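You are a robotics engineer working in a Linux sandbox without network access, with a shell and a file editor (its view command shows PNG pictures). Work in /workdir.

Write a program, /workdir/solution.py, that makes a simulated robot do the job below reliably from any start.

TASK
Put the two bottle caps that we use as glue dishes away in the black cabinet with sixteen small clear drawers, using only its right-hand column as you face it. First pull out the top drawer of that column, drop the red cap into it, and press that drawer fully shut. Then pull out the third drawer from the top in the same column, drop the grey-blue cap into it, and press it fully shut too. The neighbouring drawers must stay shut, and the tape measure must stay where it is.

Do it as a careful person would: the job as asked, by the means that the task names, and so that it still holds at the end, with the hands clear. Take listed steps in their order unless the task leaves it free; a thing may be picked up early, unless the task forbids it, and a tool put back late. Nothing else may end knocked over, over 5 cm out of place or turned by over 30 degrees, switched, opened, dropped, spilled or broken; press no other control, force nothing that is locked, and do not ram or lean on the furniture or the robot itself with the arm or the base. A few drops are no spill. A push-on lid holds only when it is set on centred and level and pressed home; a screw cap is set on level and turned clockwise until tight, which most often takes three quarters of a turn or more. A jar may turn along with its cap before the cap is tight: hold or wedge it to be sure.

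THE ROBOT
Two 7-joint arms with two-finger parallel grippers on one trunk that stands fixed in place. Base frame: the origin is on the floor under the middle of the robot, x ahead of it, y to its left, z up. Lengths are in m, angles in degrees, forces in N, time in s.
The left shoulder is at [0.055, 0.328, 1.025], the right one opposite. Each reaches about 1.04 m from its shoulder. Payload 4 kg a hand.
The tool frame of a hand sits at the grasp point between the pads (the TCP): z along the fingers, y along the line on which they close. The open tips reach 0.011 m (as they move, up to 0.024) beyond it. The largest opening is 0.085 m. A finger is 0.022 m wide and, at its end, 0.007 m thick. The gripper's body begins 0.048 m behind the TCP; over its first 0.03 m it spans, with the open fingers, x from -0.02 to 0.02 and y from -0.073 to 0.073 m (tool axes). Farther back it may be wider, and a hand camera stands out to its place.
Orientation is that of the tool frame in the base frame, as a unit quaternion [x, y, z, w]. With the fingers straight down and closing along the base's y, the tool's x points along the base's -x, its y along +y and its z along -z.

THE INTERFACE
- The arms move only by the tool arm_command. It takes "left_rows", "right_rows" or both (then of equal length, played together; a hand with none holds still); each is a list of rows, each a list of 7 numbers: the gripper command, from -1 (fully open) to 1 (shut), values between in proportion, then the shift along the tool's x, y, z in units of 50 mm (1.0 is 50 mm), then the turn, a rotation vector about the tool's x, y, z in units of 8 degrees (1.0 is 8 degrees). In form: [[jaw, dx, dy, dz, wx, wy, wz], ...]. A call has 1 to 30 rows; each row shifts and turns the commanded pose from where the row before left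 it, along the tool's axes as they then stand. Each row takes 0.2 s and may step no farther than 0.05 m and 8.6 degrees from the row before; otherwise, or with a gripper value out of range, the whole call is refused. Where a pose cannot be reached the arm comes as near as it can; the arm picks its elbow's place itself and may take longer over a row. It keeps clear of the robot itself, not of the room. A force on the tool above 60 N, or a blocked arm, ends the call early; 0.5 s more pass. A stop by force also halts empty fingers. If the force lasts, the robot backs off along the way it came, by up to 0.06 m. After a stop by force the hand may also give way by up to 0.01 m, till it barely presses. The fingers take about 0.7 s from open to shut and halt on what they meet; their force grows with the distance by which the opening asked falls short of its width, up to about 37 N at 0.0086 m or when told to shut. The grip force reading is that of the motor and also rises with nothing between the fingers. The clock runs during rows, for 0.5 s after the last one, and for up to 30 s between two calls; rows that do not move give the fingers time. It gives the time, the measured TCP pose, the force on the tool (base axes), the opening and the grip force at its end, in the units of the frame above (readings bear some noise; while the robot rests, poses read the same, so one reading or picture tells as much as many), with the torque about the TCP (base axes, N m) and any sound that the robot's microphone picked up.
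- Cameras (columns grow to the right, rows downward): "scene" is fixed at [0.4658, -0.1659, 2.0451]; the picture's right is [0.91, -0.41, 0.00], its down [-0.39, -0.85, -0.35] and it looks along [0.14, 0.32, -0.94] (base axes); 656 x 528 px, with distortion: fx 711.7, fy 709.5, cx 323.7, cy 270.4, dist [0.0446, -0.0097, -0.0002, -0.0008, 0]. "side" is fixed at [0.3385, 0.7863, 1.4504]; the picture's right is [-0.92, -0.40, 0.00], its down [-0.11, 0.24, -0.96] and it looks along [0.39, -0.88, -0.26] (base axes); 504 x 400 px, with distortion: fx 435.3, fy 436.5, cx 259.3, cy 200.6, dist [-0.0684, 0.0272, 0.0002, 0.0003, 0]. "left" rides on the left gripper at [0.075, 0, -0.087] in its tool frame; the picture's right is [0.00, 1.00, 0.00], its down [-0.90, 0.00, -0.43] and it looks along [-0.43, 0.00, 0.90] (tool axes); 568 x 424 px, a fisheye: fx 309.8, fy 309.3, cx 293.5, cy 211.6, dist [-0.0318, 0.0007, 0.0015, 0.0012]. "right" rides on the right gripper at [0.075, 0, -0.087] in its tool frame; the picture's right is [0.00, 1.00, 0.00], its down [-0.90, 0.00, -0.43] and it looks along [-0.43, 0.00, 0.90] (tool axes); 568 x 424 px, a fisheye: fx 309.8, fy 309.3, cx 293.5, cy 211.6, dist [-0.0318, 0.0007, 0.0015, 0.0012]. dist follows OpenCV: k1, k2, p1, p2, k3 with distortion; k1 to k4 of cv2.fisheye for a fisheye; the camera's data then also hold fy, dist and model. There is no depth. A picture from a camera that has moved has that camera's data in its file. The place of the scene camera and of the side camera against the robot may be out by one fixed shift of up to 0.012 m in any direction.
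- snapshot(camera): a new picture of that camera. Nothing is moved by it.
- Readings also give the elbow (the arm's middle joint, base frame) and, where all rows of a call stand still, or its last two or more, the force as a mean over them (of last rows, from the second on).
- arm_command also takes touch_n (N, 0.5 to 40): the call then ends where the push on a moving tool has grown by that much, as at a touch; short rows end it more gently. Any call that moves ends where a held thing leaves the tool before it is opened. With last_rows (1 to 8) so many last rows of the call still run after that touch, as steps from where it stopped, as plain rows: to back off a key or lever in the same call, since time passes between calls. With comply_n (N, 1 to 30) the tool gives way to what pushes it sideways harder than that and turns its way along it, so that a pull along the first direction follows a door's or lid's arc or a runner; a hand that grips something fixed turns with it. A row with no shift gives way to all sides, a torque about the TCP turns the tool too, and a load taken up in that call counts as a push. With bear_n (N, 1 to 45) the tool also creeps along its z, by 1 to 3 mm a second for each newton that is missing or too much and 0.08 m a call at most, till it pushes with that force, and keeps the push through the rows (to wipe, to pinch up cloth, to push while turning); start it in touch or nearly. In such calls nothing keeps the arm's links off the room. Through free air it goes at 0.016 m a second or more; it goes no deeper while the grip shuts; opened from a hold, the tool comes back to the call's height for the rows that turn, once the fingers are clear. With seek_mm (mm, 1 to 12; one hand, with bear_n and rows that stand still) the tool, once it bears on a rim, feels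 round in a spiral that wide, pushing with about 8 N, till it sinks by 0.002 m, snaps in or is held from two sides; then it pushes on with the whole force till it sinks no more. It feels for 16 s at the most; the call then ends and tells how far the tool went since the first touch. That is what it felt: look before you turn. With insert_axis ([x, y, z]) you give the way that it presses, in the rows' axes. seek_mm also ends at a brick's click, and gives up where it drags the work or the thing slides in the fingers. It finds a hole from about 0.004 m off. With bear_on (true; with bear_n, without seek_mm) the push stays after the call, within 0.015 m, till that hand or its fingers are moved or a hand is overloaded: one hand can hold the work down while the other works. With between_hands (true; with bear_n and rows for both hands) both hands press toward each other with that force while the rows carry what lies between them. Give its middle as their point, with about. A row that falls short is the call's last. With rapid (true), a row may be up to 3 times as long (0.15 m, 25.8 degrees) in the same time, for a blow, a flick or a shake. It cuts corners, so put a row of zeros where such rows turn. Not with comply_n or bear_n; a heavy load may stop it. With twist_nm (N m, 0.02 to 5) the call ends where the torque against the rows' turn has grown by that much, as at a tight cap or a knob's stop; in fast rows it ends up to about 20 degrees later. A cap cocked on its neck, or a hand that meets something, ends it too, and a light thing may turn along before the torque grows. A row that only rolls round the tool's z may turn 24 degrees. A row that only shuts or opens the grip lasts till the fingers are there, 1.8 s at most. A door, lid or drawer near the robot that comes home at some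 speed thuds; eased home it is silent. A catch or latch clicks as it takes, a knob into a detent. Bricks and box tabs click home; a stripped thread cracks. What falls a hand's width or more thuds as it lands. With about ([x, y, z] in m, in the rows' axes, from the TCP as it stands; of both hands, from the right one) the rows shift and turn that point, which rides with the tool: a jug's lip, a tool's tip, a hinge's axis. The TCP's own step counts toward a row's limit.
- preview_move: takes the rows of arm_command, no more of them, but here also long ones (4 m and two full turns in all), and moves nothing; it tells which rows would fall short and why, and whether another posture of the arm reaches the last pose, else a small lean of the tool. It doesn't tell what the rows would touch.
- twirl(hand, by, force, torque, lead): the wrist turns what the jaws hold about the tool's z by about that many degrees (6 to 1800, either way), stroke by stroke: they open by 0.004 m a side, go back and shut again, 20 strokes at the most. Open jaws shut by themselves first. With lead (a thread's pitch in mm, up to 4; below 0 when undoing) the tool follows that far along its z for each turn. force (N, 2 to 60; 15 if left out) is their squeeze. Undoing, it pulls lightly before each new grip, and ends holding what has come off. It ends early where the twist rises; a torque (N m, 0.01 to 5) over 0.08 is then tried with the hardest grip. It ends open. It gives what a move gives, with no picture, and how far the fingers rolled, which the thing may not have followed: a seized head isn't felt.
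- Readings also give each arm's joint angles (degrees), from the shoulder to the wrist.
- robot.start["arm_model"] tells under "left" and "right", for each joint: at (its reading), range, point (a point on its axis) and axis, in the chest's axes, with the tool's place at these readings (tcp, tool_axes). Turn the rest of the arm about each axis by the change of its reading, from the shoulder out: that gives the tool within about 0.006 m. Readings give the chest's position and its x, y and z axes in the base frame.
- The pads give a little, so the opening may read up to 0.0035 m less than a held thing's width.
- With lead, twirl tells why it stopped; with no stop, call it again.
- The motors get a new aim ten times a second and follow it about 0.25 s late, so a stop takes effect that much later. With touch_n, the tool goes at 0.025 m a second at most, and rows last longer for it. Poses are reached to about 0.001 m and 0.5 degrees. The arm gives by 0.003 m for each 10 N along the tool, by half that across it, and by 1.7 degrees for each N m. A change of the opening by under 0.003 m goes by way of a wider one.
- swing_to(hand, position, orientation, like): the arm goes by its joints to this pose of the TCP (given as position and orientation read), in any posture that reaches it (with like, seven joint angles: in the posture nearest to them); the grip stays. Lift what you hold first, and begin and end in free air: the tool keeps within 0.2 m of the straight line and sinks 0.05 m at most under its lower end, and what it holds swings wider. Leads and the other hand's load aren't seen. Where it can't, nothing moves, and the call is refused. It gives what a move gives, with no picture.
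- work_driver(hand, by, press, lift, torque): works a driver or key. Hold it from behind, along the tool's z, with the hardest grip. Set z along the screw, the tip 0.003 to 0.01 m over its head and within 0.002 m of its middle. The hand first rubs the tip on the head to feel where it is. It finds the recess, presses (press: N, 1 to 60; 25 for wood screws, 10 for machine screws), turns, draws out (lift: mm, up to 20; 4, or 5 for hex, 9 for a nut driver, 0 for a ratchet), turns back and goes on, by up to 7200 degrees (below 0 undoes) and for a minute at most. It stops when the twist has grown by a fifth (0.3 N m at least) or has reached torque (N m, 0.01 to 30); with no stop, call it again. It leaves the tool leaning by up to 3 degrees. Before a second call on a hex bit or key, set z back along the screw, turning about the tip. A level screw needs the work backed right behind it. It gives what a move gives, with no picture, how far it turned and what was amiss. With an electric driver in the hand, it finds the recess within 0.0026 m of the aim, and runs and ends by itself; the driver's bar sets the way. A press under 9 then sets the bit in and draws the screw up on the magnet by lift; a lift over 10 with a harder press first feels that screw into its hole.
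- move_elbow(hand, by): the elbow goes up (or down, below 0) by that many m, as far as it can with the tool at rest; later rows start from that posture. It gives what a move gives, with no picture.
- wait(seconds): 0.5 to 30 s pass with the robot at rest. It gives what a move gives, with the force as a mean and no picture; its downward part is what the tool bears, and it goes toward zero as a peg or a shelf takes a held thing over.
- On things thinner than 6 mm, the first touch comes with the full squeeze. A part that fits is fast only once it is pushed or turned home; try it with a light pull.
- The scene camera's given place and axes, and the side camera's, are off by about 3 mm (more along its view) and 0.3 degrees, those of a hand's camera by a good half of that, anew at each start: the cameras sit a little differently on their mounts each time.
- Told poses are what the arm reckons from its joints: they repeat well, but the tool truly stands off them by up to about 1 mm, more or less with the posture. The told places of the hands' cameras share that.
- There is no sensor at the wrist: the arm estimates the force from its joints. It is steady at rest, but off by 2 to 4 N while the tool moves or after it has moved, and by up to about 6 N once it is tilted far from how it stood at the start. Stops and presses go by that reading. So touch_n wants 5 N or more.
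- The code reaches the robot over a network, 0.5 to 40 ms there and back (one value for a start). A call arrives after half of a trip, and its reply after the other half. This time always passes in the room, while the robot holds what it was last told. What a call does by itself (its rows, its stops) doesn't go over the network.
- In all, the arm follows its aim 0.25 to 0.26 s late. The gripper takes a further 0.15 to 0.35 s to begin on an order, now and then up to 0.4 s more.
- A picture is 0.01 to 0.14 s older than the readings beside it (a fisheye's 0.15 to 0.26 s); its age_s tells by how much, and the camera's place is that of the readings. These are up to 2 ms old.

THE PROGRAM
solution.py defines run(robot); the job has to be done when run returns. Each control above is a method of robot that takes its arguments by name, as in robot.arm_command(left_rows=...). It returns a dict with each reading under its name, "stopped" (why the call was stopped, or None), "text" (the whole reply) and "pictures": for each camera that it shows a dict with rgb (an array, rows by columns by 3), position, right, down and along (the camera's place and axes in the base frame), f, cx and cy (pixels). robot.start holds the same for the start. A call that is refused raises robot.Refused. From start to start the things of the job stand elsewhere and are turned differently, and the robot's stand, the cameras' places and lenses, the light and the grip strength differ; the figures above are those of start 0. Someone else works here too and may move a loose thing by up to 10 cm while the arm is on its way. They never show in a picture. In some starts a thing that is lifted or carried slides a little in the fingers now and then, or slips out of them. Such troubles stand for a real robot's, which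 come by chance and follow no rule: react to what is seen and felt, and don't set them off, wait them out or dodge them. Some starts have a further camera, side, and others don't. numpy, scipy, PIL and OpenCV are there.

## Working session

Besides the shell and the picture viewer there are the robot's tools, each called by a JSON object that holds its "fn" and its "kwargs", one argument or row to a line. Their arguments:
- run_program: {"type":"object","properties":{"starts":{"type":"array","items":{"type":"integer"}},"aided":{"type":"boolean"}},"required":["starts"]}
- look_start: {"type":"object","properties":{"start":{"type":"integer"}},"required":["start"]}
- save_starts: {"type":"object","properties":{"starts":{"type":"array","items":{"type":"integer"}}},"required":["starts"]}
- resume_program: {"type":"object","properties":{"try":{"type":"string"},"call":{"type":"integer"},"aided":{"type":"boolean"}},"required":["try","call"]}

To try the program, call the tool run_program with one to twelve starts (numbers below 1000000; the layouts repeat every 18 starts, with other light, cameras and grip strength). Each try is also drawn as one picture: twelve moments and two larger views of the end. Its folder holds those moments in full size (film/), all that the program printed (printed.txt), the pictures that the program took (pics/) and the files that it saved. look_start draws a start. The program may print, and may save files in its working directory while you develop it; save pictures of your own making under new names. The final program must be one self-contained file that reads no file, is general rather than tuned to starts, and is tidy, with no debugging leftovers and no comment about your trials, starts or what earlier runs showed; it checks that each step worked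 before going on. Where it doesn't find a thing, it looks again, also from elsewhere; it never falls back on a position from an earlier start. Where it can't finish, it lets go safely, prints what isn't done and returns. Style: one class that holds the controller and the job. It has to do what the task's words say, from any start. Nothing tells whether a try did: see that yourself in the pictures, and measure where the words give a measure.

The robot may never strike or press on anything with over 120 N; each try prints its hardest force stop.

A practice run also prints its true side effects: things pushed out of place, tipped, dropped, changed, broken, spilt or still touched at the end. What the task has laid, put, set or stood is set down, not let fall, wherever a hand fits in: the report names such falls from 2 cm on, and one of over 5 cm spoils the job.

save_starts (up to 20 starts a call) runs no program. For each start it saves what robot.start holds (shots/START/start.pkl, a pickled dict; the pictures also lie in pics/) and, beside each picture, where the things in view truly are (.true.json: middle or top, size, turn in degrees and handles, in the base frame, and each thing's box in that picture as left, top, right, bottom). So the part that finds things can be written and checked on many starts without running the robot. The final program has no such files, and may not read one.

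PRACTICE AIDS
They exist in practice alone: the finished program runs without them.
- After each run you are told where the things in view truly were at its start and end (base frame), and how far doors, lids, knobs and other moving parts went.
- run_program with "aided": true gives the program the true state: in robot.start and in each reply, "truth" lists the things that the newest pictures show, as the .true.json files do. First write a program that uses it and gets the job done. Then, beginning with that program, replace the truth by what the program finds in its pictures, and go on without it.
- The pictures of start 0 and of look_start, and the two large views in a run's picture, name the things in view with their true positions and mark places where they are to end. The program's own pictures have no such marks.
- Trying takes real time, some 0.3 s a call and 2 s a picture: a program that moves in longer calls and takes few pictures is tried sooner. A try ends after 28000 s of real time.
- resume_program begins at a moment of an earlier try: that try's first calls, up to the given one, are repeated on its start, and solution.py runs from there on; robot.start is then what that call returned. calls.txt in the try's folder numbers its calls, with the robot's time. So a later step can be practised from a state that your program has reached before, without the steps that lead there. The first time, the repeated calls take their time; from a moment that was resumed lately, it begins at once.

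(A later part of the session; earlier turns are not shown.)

{"fn": "run_program", "kwargs": {
  "starts": [0,13]
}}

```text
start 0: the program ran to its end; ended at 139 s after 83 calls; force stops 0; side effects: none; picture: runs/004_start0/film.png
truly, at the start (base frame, m): top right small parts cabinet drawer middle [0.902, 0.125, 1.128], slid to 0.0 (shut 0.0, open 0.125); bottle cap middle [0.69, -0.113, 0.886], turned 39.0 degrees; third right small parts cabinet drawer middle [0.902, 0.125, 0.982], slid to 0.0 (shut 0.0, open 0.125); bottle cap middle [0.651, -0.005, 0.886], turned -159.0 degrees; second right small parts cabinet drawer middle [0.902, 0.125, 1.055], slid to 0.0 (shut 0.0, open 0.125)
truly, at the end (base frame, m): top right small parts cabinet drawer middle [0.902, 0.125, 1.128], slid to -0.0 (shut 0.0, open 0.125); bottle cap middle [0.881, 0.125, 1.117], turned 52.0 degrees; top right small parts cabinet drawer inside top [0.904, 0.125, 1.111], turned -90.0 degrees; third right small parts cabinet drawer middle [0.902, 0.125, 0.982], slid to -0.0 (shut 0.0, open 0.125); bottle cap middle [0.875, 0.126, 0.971], turned -164.0 degrees; second right small parts cabinet drawer middle [0.902, 0.125, 1.055], slid to 0.0 (shut 0.0, open 0.125); top third small parts cabinet drawer middle [0.902, 0.222, 1.128], slid to 0.0 (shut 0.0, open 0.125); second third small parts cabinet drawer middle [0.902, 0.222, 1.055], slid to 0.0 (shut 0.0, open 0.125); tape measure middle [0.807, -0.07, 0.913], turned -120.0 degrees; top second small parts cabinet drawer middle [0.902, 0.319, 1.128], slid to 0.0 (shut 0.0, open 0.125); third third small parts cabinet drawer middle [0.902, 0.222, 0.982], slid to 0.0 (shut 0.0, open 0.125); second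 second small parts cabinet drawer middle [0.902, 0.319, 1.055], slid to 0.0 (shut 0.0, open 0.125); bottom right small parts cabinet drawer middle [0.902, 0.125, 0.909], slid to 0.0 (shut 0.0, open 0.125); bottom third small parts cabinet drawer middle [0.902, 0.222, 0.909], slid to 0.0 (shut 0.0, open 0.125); third second small parts cabinet drawer middle [0.902, 0.319, 0.982], slid to 0.0 (shut 0.0, open 0.125); top chest drawer middle [0.705, 0.09, 0.749], slid to 0.0 (shut 0.0, open 0.343)
truly, parts that move: top right small parts cabinet drawer slides from 0 (shut) to 125 (open) mm: 0 at the start, 0 to 119.8 on the way, -0 at the end; third right small parts cabinet drawer slides from 0 (shut) to 125 (open) mm: 0 at the start, 0 to 120 on the way, -0 at the end; second right small parts cabinet drawer slides from 0 (shut) to 125 (open) mm: 0 at the start, 0 to 0 on the way, 0 at the end; top third small parts cabinet drawer slides from 0 (shut) to 125 (open) mm: 0 at the start, 0 to 0 on the way, 0 at the end; second third small parts cabinet drawer slides from 0 (shut) to 125 (open) mm: 0 at the start, 0 to 0 on the way, 0 at the end; third third small parts cabinet drawer slides from 0 (shut) to 125 (open) mm: 0 at the start, 0 to 0 on the way, 0 at the end; top second small parts cabinet drawer slides from 0 (shut) to 125 (open) mm: 0 at the start, 0 to 0 on the way, 0 at the end; second second small parts cabinet drawer slides from 0 (shut) to 125 (open) mm: 0 at the start, 0 to 0 on the way, 0 at the end
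The top drawer is out by 120 mm.
The red cap lies in the top drawer.
The top drawer is shut.
The third drawer is out by 120 mm.
The grey-blue cap lies in the third drawer.
The third drawer is shut.
Done: both caps are in their drawers, and the drawers are shut.

start 13: the program ran to its end; ended at 173 s after 111 calls; force stops 0; side effects: none; picture: runs/004_start13/film.png
truly, at the start (base frame, m): top right small parts cabinet drawer middle [0.602, 0.225, 1.128], slid to 0.0 (shut 0.0, open 0.125); bottle cap middle [0.449, -0.023, 0.886], turned -51.0 degrees; third right small parts cabinet drawer middle [0.602, 0.225, 0.982], slid to 0.0 (shut 0.0, open 0.125); bottle cap middle [0.268, 0.073, 0.886], turned 72.0 degrees; third right small parts cabinet drawer inside top [0.604, 0.225, 0.965], turned -90.0 degrees; second right small parts cabinet drawer middle [0.602, 0.225, 1.055], slid to 0.0 (shut 0.0, open 0.125); top third small parts cabinet drawer middle [0.602, 0.322, 1.128], slid to 0.0 (shut 0.0, open 0.125); second third small parts cabinet drawer middle [0.602, 0.322, 1.055], slid to 0.0 (shut 0.0, open 0.125); top second small parts cabinet drawer middle [0.602, 0.419, 1.128], slid to 0.0 (shut 0.0, open 0.125); second second small parts cabinet drawer middle [0.602, 0.419, 1.055], slid to 0.0 (shut 0.0, open 0.125); third third small parts cabinet drawer middle [0.602, 0.322, 0.982], slid to 0.0 (shut 0.0, open 0.125); third second small parts cabinet drawer middle [0.602, 0.419, 0.982], slid to 0.0 (shut 0.0, open 0.125); top left small parts cabinet drawer middle [0.602, 0.516, 1.128], slid to 0.0 (shut 0.0, open 0.125); second left small parts cabinet drawer middle [0.602, 0.516, 1.055], slid to 0.0 (shut 0.0, open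 0.125); bottom third small parts cabinet drawer middle [0.602, 0.322, 0.909], slid to 0.0 (shut 0.0, open 0.125); third left small parts cabinet drawer middle [0.602, 0.516, 0.982], slid to 0.0 (shut 0.0, open 0.125)
truly, at the end (base frame, m): top right small parts cabinet drawer middle [0.602, 0.225, 1.128], slid to -0.0 (shut 0.0, open 0.125); bottle cap middle [0.649, 0.223, 1.117], turned -44.0 degrees; third right small parts cabinet drawer middle [0.602, 0.225, 0.982], slid to -0.0 (shut 0.0, open 0.125); bottle cap middle [0.572, 0.224, 0.971], turned 90.0 degrees; second right small parts cabinet drawer middle [0.602, 0.225, 1.055], slid to 0.0 (shut 0.0, open 0.125); top third small parts cabinet drawer middle [0.602, 0.322, 1.128], slid to 0.0 (shut 0.0, open 0.125); second third small parts cabinet drawer middle [0.602, 0.322, 1.055], slid to 0.0 (shut 0.0, open 0.125); third third small parts cabinet drawer middle [0.602, 0.322, 0.982], slid to 0.0 (shut 0.0, open 0.125); top second small parts cabinet drawer middle [0.602, 0.419, 1.128], slid to 0.0 (shut 0.0, open 0.125); tape measure middle [0.537, 0.03, 0.913], turned -120.0 degrees; second second small parts cabinet drawer middle [0.602, 0.419, 1.055], slid to 0.0 (shut 0.0, open 0.125); bottom right small parts cabinet drawer middle [0.602, 0.225, 0.909], slid to 0.0 (shut 0.0, open 0.125); bottom third small parts cabinet drawer middle [0.602, 0.322, 0.909], slid to 0.0 (shut 0.0, open 0.125); third second small parts cabinet drawer middle [0.602, 0.419, 0.982], slid to 0.0 (shut 0.0, open 0.125); top chest drawer middle [0.405, 0.19, 0.749], slid to 0.0 (shut 0.0, open 0.343)
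truly, parts that move: top right small parts cabinet drawer slides from 0 (shut) to 125 (open) mm: 0 at the start, 0 to 120.2 on the way, -0 at the end; third right small parts cabinet drawer slides from 0 (shut) to 125 (open) mm: 0 at the start, 0 to 120.2 on the way, -0 at the end; second right small parts cabinet drawer slides from 0 (shut) to 125 (open) mm: 0 at the start, 0 to 0 on the way, 0 at the end; top third small parts cabinet drawer slides from 0 (shut) to 125 (open) mm: 0 at the start, 0 to 0 on the way, 0 at the end; second third small parts cabinet drawer slides from 0 (shut) to 125 (open) mm: 0 at the start, 0 to 0 on the way, 0 at the end; top second small parts cabinet drawer slides from 0 (shut) to 125 (open) mm: 0 at the start, 0 to 0 on the way, 0 at the end; second second small parts cabinet drawer slides from 0 (shut) to 125 (open) mm: 0 at the start, 0 to 0 on the way, 0 at the end; third third small parts cabinet drawer slides from 0 (shut) to 125 (open) mm: 0 at the start, 0 to 0 on the way, 0 at the end
The top drawer is out by 120 mm.
The red cap lies in the top drawer.
The top drawer is shut.
The third drawer is out by 120 mm.
The grey-blue cap lies in the third drawer.
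The third drawer is shut.
Done: both caps are in their drawers, and the drawers are shut.
```

```bash
cd /workdir; sed -E 's/array//g; s/np\.//g; s/; the commanded.*//; s/\(left hand\): the force on the tool changed by as much as was asked/T/; s/ +/ /g' runs/004_start13/log.txt | cut -c1-190 | sed -n 1,125p; ls runs/004_start13/*.pkl | xargs -n1 basename | tr '\n' ' '
```

```text
 2.7 mv [ 0.25 -0.58 1.22] p0 y-40 err [ 0.4 -0.1 -0.3] F [-2.2, -0.1, 1.2] w 0.0852 q [-168 -12 -91 72 -13 108 -148] 
 4.4 mv [0.32 0.3356 1.27 ] p30 y-0 err [ 0.8 -0.2 0.1] F [-0.8, 0.4, -0.8] w 0.0852 q [ 84 -35 20 91 40 105 130] 
 7.0 mv [0.32 0.22 1.27] p45 y-0 err [ 0.2 -0.4 0. ] F [-0.1, 0.2, -0.7] w 0.0852 q [ 90 -27 8 100 48 96 108] 
 7.0 get_ready [] -> None [89.5, -27.0, 7.7, 100.4, 48.3, 95.5, 107.7]
 7.7 mv [0.32 0.22 1.27] p45 y-0 err [0. 0.7 0.1] F [-0.2, -0.3, -0.6] w 0.0852 q [ 89 -27 8 100 48 96 107] 
 7.7 look 1 left
 7.7 search_cabinet [] -> [0.5238 0.22 1.145 0. ] 
 7.7 fit_cabinet [] -> (([ 0.5231, 0.2214, 1.1442, -0.102 ]), float64(1.0)) 
 10.7 mv [-0.13 0. 0. ] p45 y-0 err [-0.4 0.2 -0.2] F [-1.5, -0.1, 0.3] w 0.0852 q [ 90 -26 25 122 55 69 101] 
 10.7 look 2 left
 10.7 fit_cabinet [] -> (([ 0.5248, 0.2213, 1.1422, -0.0554]), float64(0.9859154929577465)) 
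 11.9 mv [-0.0582 0. 0.007 ] p45 y-0 err [-0.2 -1.4 0.9] F [-1.5, 0.3, -0.2] w 0.0732 q [ 93 -21 42 116 57 59 110] 
 13.6 set_fingers [0.067] -> None (0.0676, 0.1)
 15.3 mv [-0.0282 0. 0.007 ] p45 y-0 {'touch_n': 7} err [-0.4 -0.5 0.1] F [-0.8, 0.4, 0.7] w 0.0672 q [ 95 -18 50 113 55 54 114] 
 17.4 mv [-0.0142 0. 0.007 ] p45 y-0 {'touch_n': 7} err [-2.1 0.2 0.3] F [-5.6, -0.3, 0.4] w 0.0676 q [ 97 -18 54 112 55 52 116] 
 18.3 mv [-0.0142 0. 0.007 ] p45 y-0 {'touch_n': 7} err [-1.7 -0.1 0.1] F [-10.9, 0.9, 1.4] w 0.0688 q [ 97 -17 55 112 55 52 116] 
 18.3 press [7] -> False 
 19.3 mv [-0.0582 0. 0.007 ] p45 y-0 err [4.2 1. 0.2] F [-0.2, 0.2, -0.7] w 0.0736 q [ 92 -21 43 116 57 58 110] 
 20.9 set_fingers [0.067] -> None (0.0676, 0.0)
 22.6 mv [-0.0282 0. 0.007 ] p46 y0 {'touch_n': 7} err [-0.4 -0.4 -0.2] F [-1.7, 0.2, -0.3] w 0.0676 q [ 94 -18 50 114 56 53 113] 
 24.7 mv [-0.0142 0. 0.007 ] p46 y0 {'touch_n': 7} err [-2.1 -0.2 -0.7] F [-6.8, 0.0, 1.1] w 0.068 q [ 96 -18 54 112 55 51 115] 
 26.0 mv [-0.0142 0. 0.007 ] p46 y0 {'touch_n': 7} err [-3.3 -0.2 -0. ] F [-8.6, 3.3, 5.2] w 0.0624 q [ 96 -18 53 112 55 52 115] NOK stopped in row 2 T; the c 
 26.0 press [7] -> True 
 26.8 mv [-0.0225 -0.0002 0.007 ] p45 y-0 err [ 5.3 -0.2 -0.5] F [-0.8, -0.1, -0.9] w 0.0676 q [ 96 -17 53 112 55 52 114] NOK stopped in row 1 (left hand): the held thing left the tool
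 28.1 set_fingers [0.0465] -> None (0.0556, 18.3)
 29.4 mv [-0.0307 0.0027 0.0077] p45 y-0 {'comply_n': 4} err [2.7 0.4 0.4] F [0.1, 2.9, 2.7] w 0.0556 q [ 95 -19 51 112 54 54 116] 
 32.0 mv [-0.1377 0.0031 0.0077] p45 y-0 {'comply_n': 4} err [-1. -0.1 0.4] F [0.5, -1.6, -0.3] w 0.0556 q [ 87 -27 23 120 53 70 103] 
 33.3 set_fingers [0.07300000000000001] -> None (0.0736, 0.1)
 34.2 mv [-0.1795 0.0031 0.007 ] p45 y-0 err [0.3 1.4 0.1] F [-0.2, 0.0, -0.8] w 0.0736 q [ 86 -29 13 123 51 76 98] 
 34.2 open_drawer [0] -> None [0.5073 0.2244 1.1492]
 36.2 mv [-0.27 -0.17 -0.013] p22 y-0 err [-0.4 -1.4 0.5] F [-0.3, -0.4, -0.2] w 0.0852 q [ 91 -3 15 98 23 80 101] 
 36.2 look 3 left
 36.2 note_things ['red'] -> True ({'red': ([ 0.4459, -0.0276, 0.8852]), 'grey-blue': ([0.2641, 0.0706, 0.8852])}, 'tape', ([0.5382, 0.0241, 0.9082]))
 36.2 plan_grasp ['red'] -> True ('room', float64(0.03264637271428337), 'way', ([ 0., -0., -1.]))
 39.2 mv [-0.0805 -0.2487 -0.1493] p18 y-8 err [-0.6 -1.4 -0.9] F [-1.5, 1.1, 0.0] w 0.0524 q [ 66 23 24 92 1 52 142] 
 39.2 look 4 left
 39.2 note_things ['red'] -> True ({'grey-blue': ([ 0.2932, -0.2021, 0.8852]), 'red': ([ 0.4471, -0.0246, 0.8852])}, 'tape', ([0.5382, 0.0241, 0.9082]))
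 42.0 mv [-0.0793 -0.2456 -0.2043] p18 y-8 {'touch_n': 8} err [-0.4 0.2 0.5] F [-0.5, -0.1, 0.7] w 0.0524 q [ 66 27 24 98 0 43 143] 
 42.0 look 5 left
 42.0 note_things ['red'] -> True ({'grey-blue': ([ 0.2932, -0.2021, 0.8852]), 'red': ([ 0.4461, -0.0242, 0.8852])}, 'tape', ([0.5382, 0.0241, 0.9082]))
 42.0 line_up ['red'] -> True 
 42.9 mv [-0.0803 -0.2453 -0.2093] p18 y-8 err [-0.5 -0.3 -1. ] F [0.2, 0.3, 1.0] w 0.0524 q [ 66 27 24 99 0 42 142] 
 44.4 mv [-0.0803 -0.2453 -0.2323] p18 y-8 {'touch_n': 7} err [ 0.2 -0.1 0.8] F [-0.2, 0.3, 1.2] w 0.0524 q [ 66 29 23 100 0 38 142] 
 45.1 mv [-0.0803 -0.2453 -0.2323] p18 y-8 {'touch_n': 6} err [ 0.2 -0.1 -0.4] F [0.2, 0.0, 0.9] w 0.0524 q [ 66 29 23 100 0 38 142] 
 47.0 mv [-0.0803 -0.2453 -0.2463] p18 y-8 {'touch_n': 6} err [ 0. -0.2 6.9] F [-0.6, 0.6, 1.6] w 0.0524 q [ 65 30 23 101 0 37 142] NOK stopped in row 7 T; the c 
 47.0 press [6] -> True 
 47.7 mv [-0.0803 -0.2453 -0.2349] p18 y-8 err [0.5 0.8 0.3] F [-0.3, 0.4, -0.4] w 0.0524 q [ 65 29 22 100 0 38 142] 
 49.0 set_fingers [0.0] -> None (0.0304, 19.7)
 50.6 mv [-0.0803 -0.2453 -0.1493] p18 y-8 err [-0.7 -0.4 -0.2] F [-1.5, 0.5, 0.1] w 0.0 q [ 66 23 24 92 2 53 142] 
 50.6 grasp_cap [] -> False ('table', float64(0.8790957564389741))
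 53.1 mv [-0.27 -0.17 -0.013] p22 y-0 err [-0.5 -0.1 -0.4] F [0.8, 0.8, 0.8] w 0.0848 q [ 89 -4 14 99 23 80 102] 
 53.1 look 6 left
 53.1 note_things ['red'] -> True ({'grey-blue': ([0.2646, 0.0721, 0.8851]), 'red': ([ 0.4455, -0.0273, 0.8851])}, 'tape', ([0.5385, 0.0261, 0.9081]))
 53.1 plan_grasp ['red'] -> True ('room', float64(0.033584372680028875), 'way', ([ 0., -0., -1.]))
 56.1 mv [-0.0809 -0.2484 -0.1494] p18 y-8 err [ 1.1 0.3 -0. ] F [-0.5, 0.8, 0.5] w 0.052 q [ 66 23 24 92 2 52 141] 
 56.1 look 7 left
 56.1 note_things ['red'] -> True ({'grey-blue': ([ 0.3013, -0.1996, 0.8851]), 'red': ([ 0.4466, -0.0263, 0.8851])}, 'tape', ([0.5385, 0.0261, 0.9081]))
 59.0 mv [-0.0798 -0.2474 -0.2044] p18 y-8 {'touch_n': 8} err [-0.2 -0. -0.3] F [-0.3, 0.2, 1.3] w 0.052 q [ 66 27 24 98 1 43 142] 
 59.0 look 8 left
 59.0 note_things ['red'] -> True ({'grey-blue': ([ 0.3013, -0.1996, 0.8851]), 'red': ([ 0.4457, -0.026 , 0.8851])}, 'tape', ([0.5385, 0.0261, 0.9081]))
 59.0 line_up ['red'] -> True 
 59.9 mv [-0.0807 -0.2471 -0.2094] p18 y-8 err [-0.9 -0.3 -0.1] F [-0.7, -0.2, 0.8] w 0.052 q [ 66 27 24 98 1 42 141] 
 61.4 mv [-0.0807 -0.2471 -0.2324] p18 y-8 {'touch_n': 7} err [-0.4 0.6 -0.1] F [0.0, -1.0, 1.0] w 0.052 q [ 65 29 23 100 0 39 141] 
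 63.3 mv [-0.0807 -0.2471 -0.2464] p18 y-8 {'touch_n': 6} err [-0.4 -0.4 7.2] F [-0.9, 0.0, 1.9] w 0.052 q [ 65 30 22 100 1 38 141] NOK stopped in row 7 T; the c 
 63.3 press [6] -> True 
 64.0 mv [-0.0807 -0.2471 -0.2347] p18 y-8 err [ 0.7 0.5 -0.3] F [-0.3, 0.1, -0.1] w 0.052 q [ 65 29 22 100 1 39 141] 
 65.5 set_fingers [0.0] -> None (0.0304, 20.2)
 67.1 mv [-0.0807 -0.2471 -0.1494] p18 y-8 err [-0.4 -0.3 0.5] F [-0.4, 0.4, 0.2] w 0.0304 q [ 65 23 22 92 4 52 140] 
 67.1 grasp_cap [] -> True ('table', float64(0.8792957564389741))
 69.6 mv [-0.098 -0.1219 0.0715] p18 y-5 err [-0.3 1.3 -1.5] F [-0.4, -0.5, -0.8] w 0.0304 q [ 59 5 24 74 7 86 149] 
 71.2 mv [-0.078 0.0031 0.0715] p18 y-0 err [-0.1 -0.1 0.9] F [-0.7, -1.0, -0.4] w 0.0304 q [ 49 -1 29 79 6 85 161] 
 73.4 mv [-0.078 0.0031 0.031 ] p18 y-0 {'touch_n': 7} err [ 0.8 -0.4 -0. ] F [-0.1, 0.1, 0.5] w 0.0304 q [ 49 -1 28 87 7 77 159] 
 75.9 mv [-0.078 0.0031 0.011 ] p18 y-0 {'touch_n': 6} err [-0.1 -0.7 -0.6] F [-1.0, -0.3, 0.7] w 0.0304 q [ 49 -2 28 91 7 74 158] 
 77.4 set_fingers [0.038400000000000004] -> None (0.0384, 0.2)
 77.4 lower_and_release [] -> True 
 79.0 mv [-0.078 0.0031 0.0715] p18 y-0 err [-0.2 0.9 -0.2] F [-1.1, 0.2, -0.1] w 0.0384 q [ 48 -1 28 79 7 84 160] 
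 80.4 mv [-0.078 0. 0.1165] p18 y-0 err [-0.4 0.2 0.1] F [-1.1, 0.6, -0.2] w 0.0852 q [ 47 1 28 69 5 92 162] 
 80.4 look 9 left
 80.4 seen_in_drawer ['red', 0] -> True 
 80.4 deliver ['red', 0] -> True 
 82.1 mv [-0.1795 0.0031 0.1166] p45 y-0 err [ 0.5 -0.1 0.9] F [-0.4, 0.2, -1.3] w 0.0672 q [ 50 -25 -3 102 35 76 127] 
 83.5 mv [-0.1795 0.0031 0.007 ] p45 y-0 err [-1.4 -0.1 -0.3] F [-0.7, 0.3, -0.2] w 0.0672 q [ 48 -27 -4 122 38 60 114] 
 89.8 mv [-0.0375 0.0031 0.007 ] p45 y-0 {'touch_n': 10} err [ 0.5 0.2 -0.4] F [-1.3, -0.2, 0.5] w 0.0672 q [ 48 -11 17 113 36 42 131] 
 90.9 mv [-0.0245 0.0031 0.007 ] p45 y-0 {'touch_n': 10} err [-0.2 -0.2 1. ] F [-1.6, 0.3, 0.5] w 0.0672 q [ 48 -9 19 112 35 41 133] 
 93.1 mv [-0.0105 0.0031 0.007 ] p45 y-0 {'touch_n': 10} err [-5.8 -0.5 0.5] F [-2.3, -0.5, 0.7] w 0.0672 q [ 48 -8 20 111 34 40 134] NOK stopped in row 8 T; the c ['heard: click']
 93.1 press [10] -> True 
 94.2 mv [-0.0583 0.0026 0.0075] p45 y-0 err [ 0.2 0.2 -0.3] F [1.2, 0.4, -0.6] w 0.0672 q [ 47 -13 13 115 39 44 127] 
 94.2 shut_drawer [0] -> None 
 96.0 mv [-0.0582 0. -0.139 ] p45 y-0 err [-0.5 -0.6 0.1] F [0.8, -0.4, 0.2] w 0.0732 q [ 38 -1 8 136 80 21 79] 
 97.1 set_fingers [0.067] -> None (0.0672, 0.1)
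 99.0 mv [-0.0282 0. -0.139 ] p45 y0 {'touch_n': 7} err [ 1. -0.5 0.2] F [-1.0, -0.1, -0.9] w 0.0672 q [ 35 3 10 132 80 18 81] 
 100.9 mv [-0.0142 0. -0.139 ] p45 y0 {'touch_n': 7} err [-2.3 0. -0.4] F [-5.7, -0.4, 0.3] w 0.0676 q [ 34 4 10 131 80 16 82] 
 101.8 mv [-0.0142 0. -0.139 ] p45 y0 {'touch_n': 7} err [-2.1 0. -0.5] F [-9.9, -0.6, 0.1] w 0.068 q [ 34 4 10 131 79 16 83] 
 101.8 press [7] -> False 
 102.8 mv [-0.0582 0. -0.139 ] p45 y-0 err [3.3 0.5 1.8] F [0.6, 0.2, -0.8] w 0.0728 q [ 37 -1 7 136 80 21 79] 
 104.1 set_fingers [0.067] -> None (0.0672, 0.1)
 105.8 mv [-0.0282 0. -0.139 ] p45 y0 {'touch_n': 7} err [ 0.7 -0.3 0.2] F [-0.4, 0.1, 0.1] w 0.0668 q [ 35 3 9 132 81 18 80] 
 107.8 mv [-0.0142 0. -0.139 ] p45 y0 {'touch_n': 7} err [-2.3 -0.1 -0.6] F [-5.8, 0.3, 2.0] w 0.0676 q [ 34 4 9 131 81 17 81] 
 108.7 mv [-0.0142 0. -0.139 ] p45 y0 {'touch_n': 7} err [-2.1 -0.1 -0.7] F [-9.7, 0.1, 0.5] w 0.068 q [ 34 4 9 131 80 16 82] 
 108.7 press [7] -> False 
 109.7 mv [-0.0582 0. -0.139 ] p45 y-0 err [3.5 0.2 1.4] F [1.4, -0.3, -1.0] w 0.0728 q [ 36 0 7 136 82 21 77] 
 111.5 set_fingers [0.067] -> None (0.0672, 0.1)
 113.3 mv [-0.0282 0. -0.139 ] p46 y-0 {'touch_n': 7} err [-0.1 0. -0.6] F [-0.8, -1.4, -1.0] w 0.0672 q [ 34 3 8 133 84 18 77] 
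 115.8 mv [-0.0142 0. -0.139 ] p46 y-0 {'touch_n': 7} err [-2.3 -0.2 -0.9] F [-1.4, -0.6, 0.0] w 0.0672 q [ 33 4 9 132 84 17 78] NOK stopped in row 8 T; the c 
 115.8 press [7] -> True 
 116.5 mv [-0.0215 -0.0002 -0.1399] p45 y-0 err [-0.3 -0.3 0.7] F [-0.1, -0.3, -0.8] w 0.0672 q [ 34 4 8 131 78 18 83] 
 118.0 set_fingers [0.0465] -> None (0.056, 18.5)
 119.1 mv [-0.0338 0.0028 -0.139 ] p45 y-0 {'comply_n': 4} err [ 1. -0. -0.4] F [0.0, 5.4, -0.1] w 0.0556 q [ 34 2 8 133 82 18 79] 
 121.6 mv [-0.1408 0.0028 -0.139 ] p45 y-0 {'comply_n': 4} err [-1.3 0.1 -0.3] F [1.1, 5.3, -0.6] w 0.0556 q [ 41 -11 -3 144 72 31 77] 
 123.4 set_fingers [0.07300000000000001] -> None (0.0736, 0.0)
 125.8 mv [-0.1785 0.0028 -0.139 ] p45 y-0 err [ 0.8 -1.3 2.1] F [-0.3, 0.3, 0.4] w 0.0736 q [-18 -27 -44 145 8 15 144] 
 125.8 open_drawer [2] -> None [0.5083 0.2241 1.0032]
 128.0 mv [-0.27 -0.17 -0.013] p22 y-0 err [-0.1 2. -1.7] F [-0.4, 0.3, -0.5] w 0.0852 q [-22 -19 -70 98 -1 74 131] 
 128.0 look 10 left
 128.0 note_things ['grey-blue'] -> True ({'grey-blue': ([0.2646, 0.0707, 0.8853])}, 'tape', ([0.5392, 0.0243, 0.9083]))
 128.0 plan_grasp ['grey-blue'] -> True ('room', float64(0.11694974933253627), 'way', ([ 0., -0., -1.]))
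 130.0 mv [-0.2618 -0.1503 -0.1492] p18 y-17 err [-0.9 -1.1 0.2] F [-2.0, 0.9, 0.5] w 0.0524 q [-24 -7 -79 121 5 46 139] 
 130.0 look 11 left
 130.0 note_things ['grey-blue'] -> True ({'grey-blue': ([0.2657, 0.0714, 0.8853])}, 'tape', ([0.5392, 0.0243, 0.9083]))
 132.8 mv [-0.2608 -0.1495 -0.2042] p18 y-17 {'touch_n': 8} err [ 0.2 -0.1 -0.3] F [-1.2, 0.1, 1.3] w 0.0524 q [ -53 -12 -104 128 -3 34 147] 
 132.8 look 12 left
 132.8 note_things ['grey-blue'] -> True ({'grey-blue': ([0.2649, 0.0719, 0.8853])}, 'tape', ([0.5392, 0.0243, 0.9083]))
 132.8 line_up ['grey-blue'] -> True 
 133.6 mv [-0.2615 -0.1491 -0.2092] p18 y-17 err [0.1 0.2 0.2] F [-1.1, 0.2, 0.4] w 0.0524 q [ -56 -13 -105 128 -4 34 149] 
 135.2 mv [-0.2615 -0.1491 -0.2322] p18 y-17 {'touch_n': 7} err [0.1 0.1 0.2] F [-1.2, 0.8, 0.5] w 0.0524 q [ -64 -15 -112 131 -10 28 154] 
01_find_cabinet.pkl 02_find_cabinet.pkl 03_search_cap.pkl 04_line_up.pkl 05_line_up.pkl 06_search_cap.pkl 07_line_up.pkl 08_line_up.pkl 09_seen_in_drawer.pkl 10_search_cap.pkl 11_line_up.pkl 12_line_up.pkl 13_seen_in_drawer.pkl 
```

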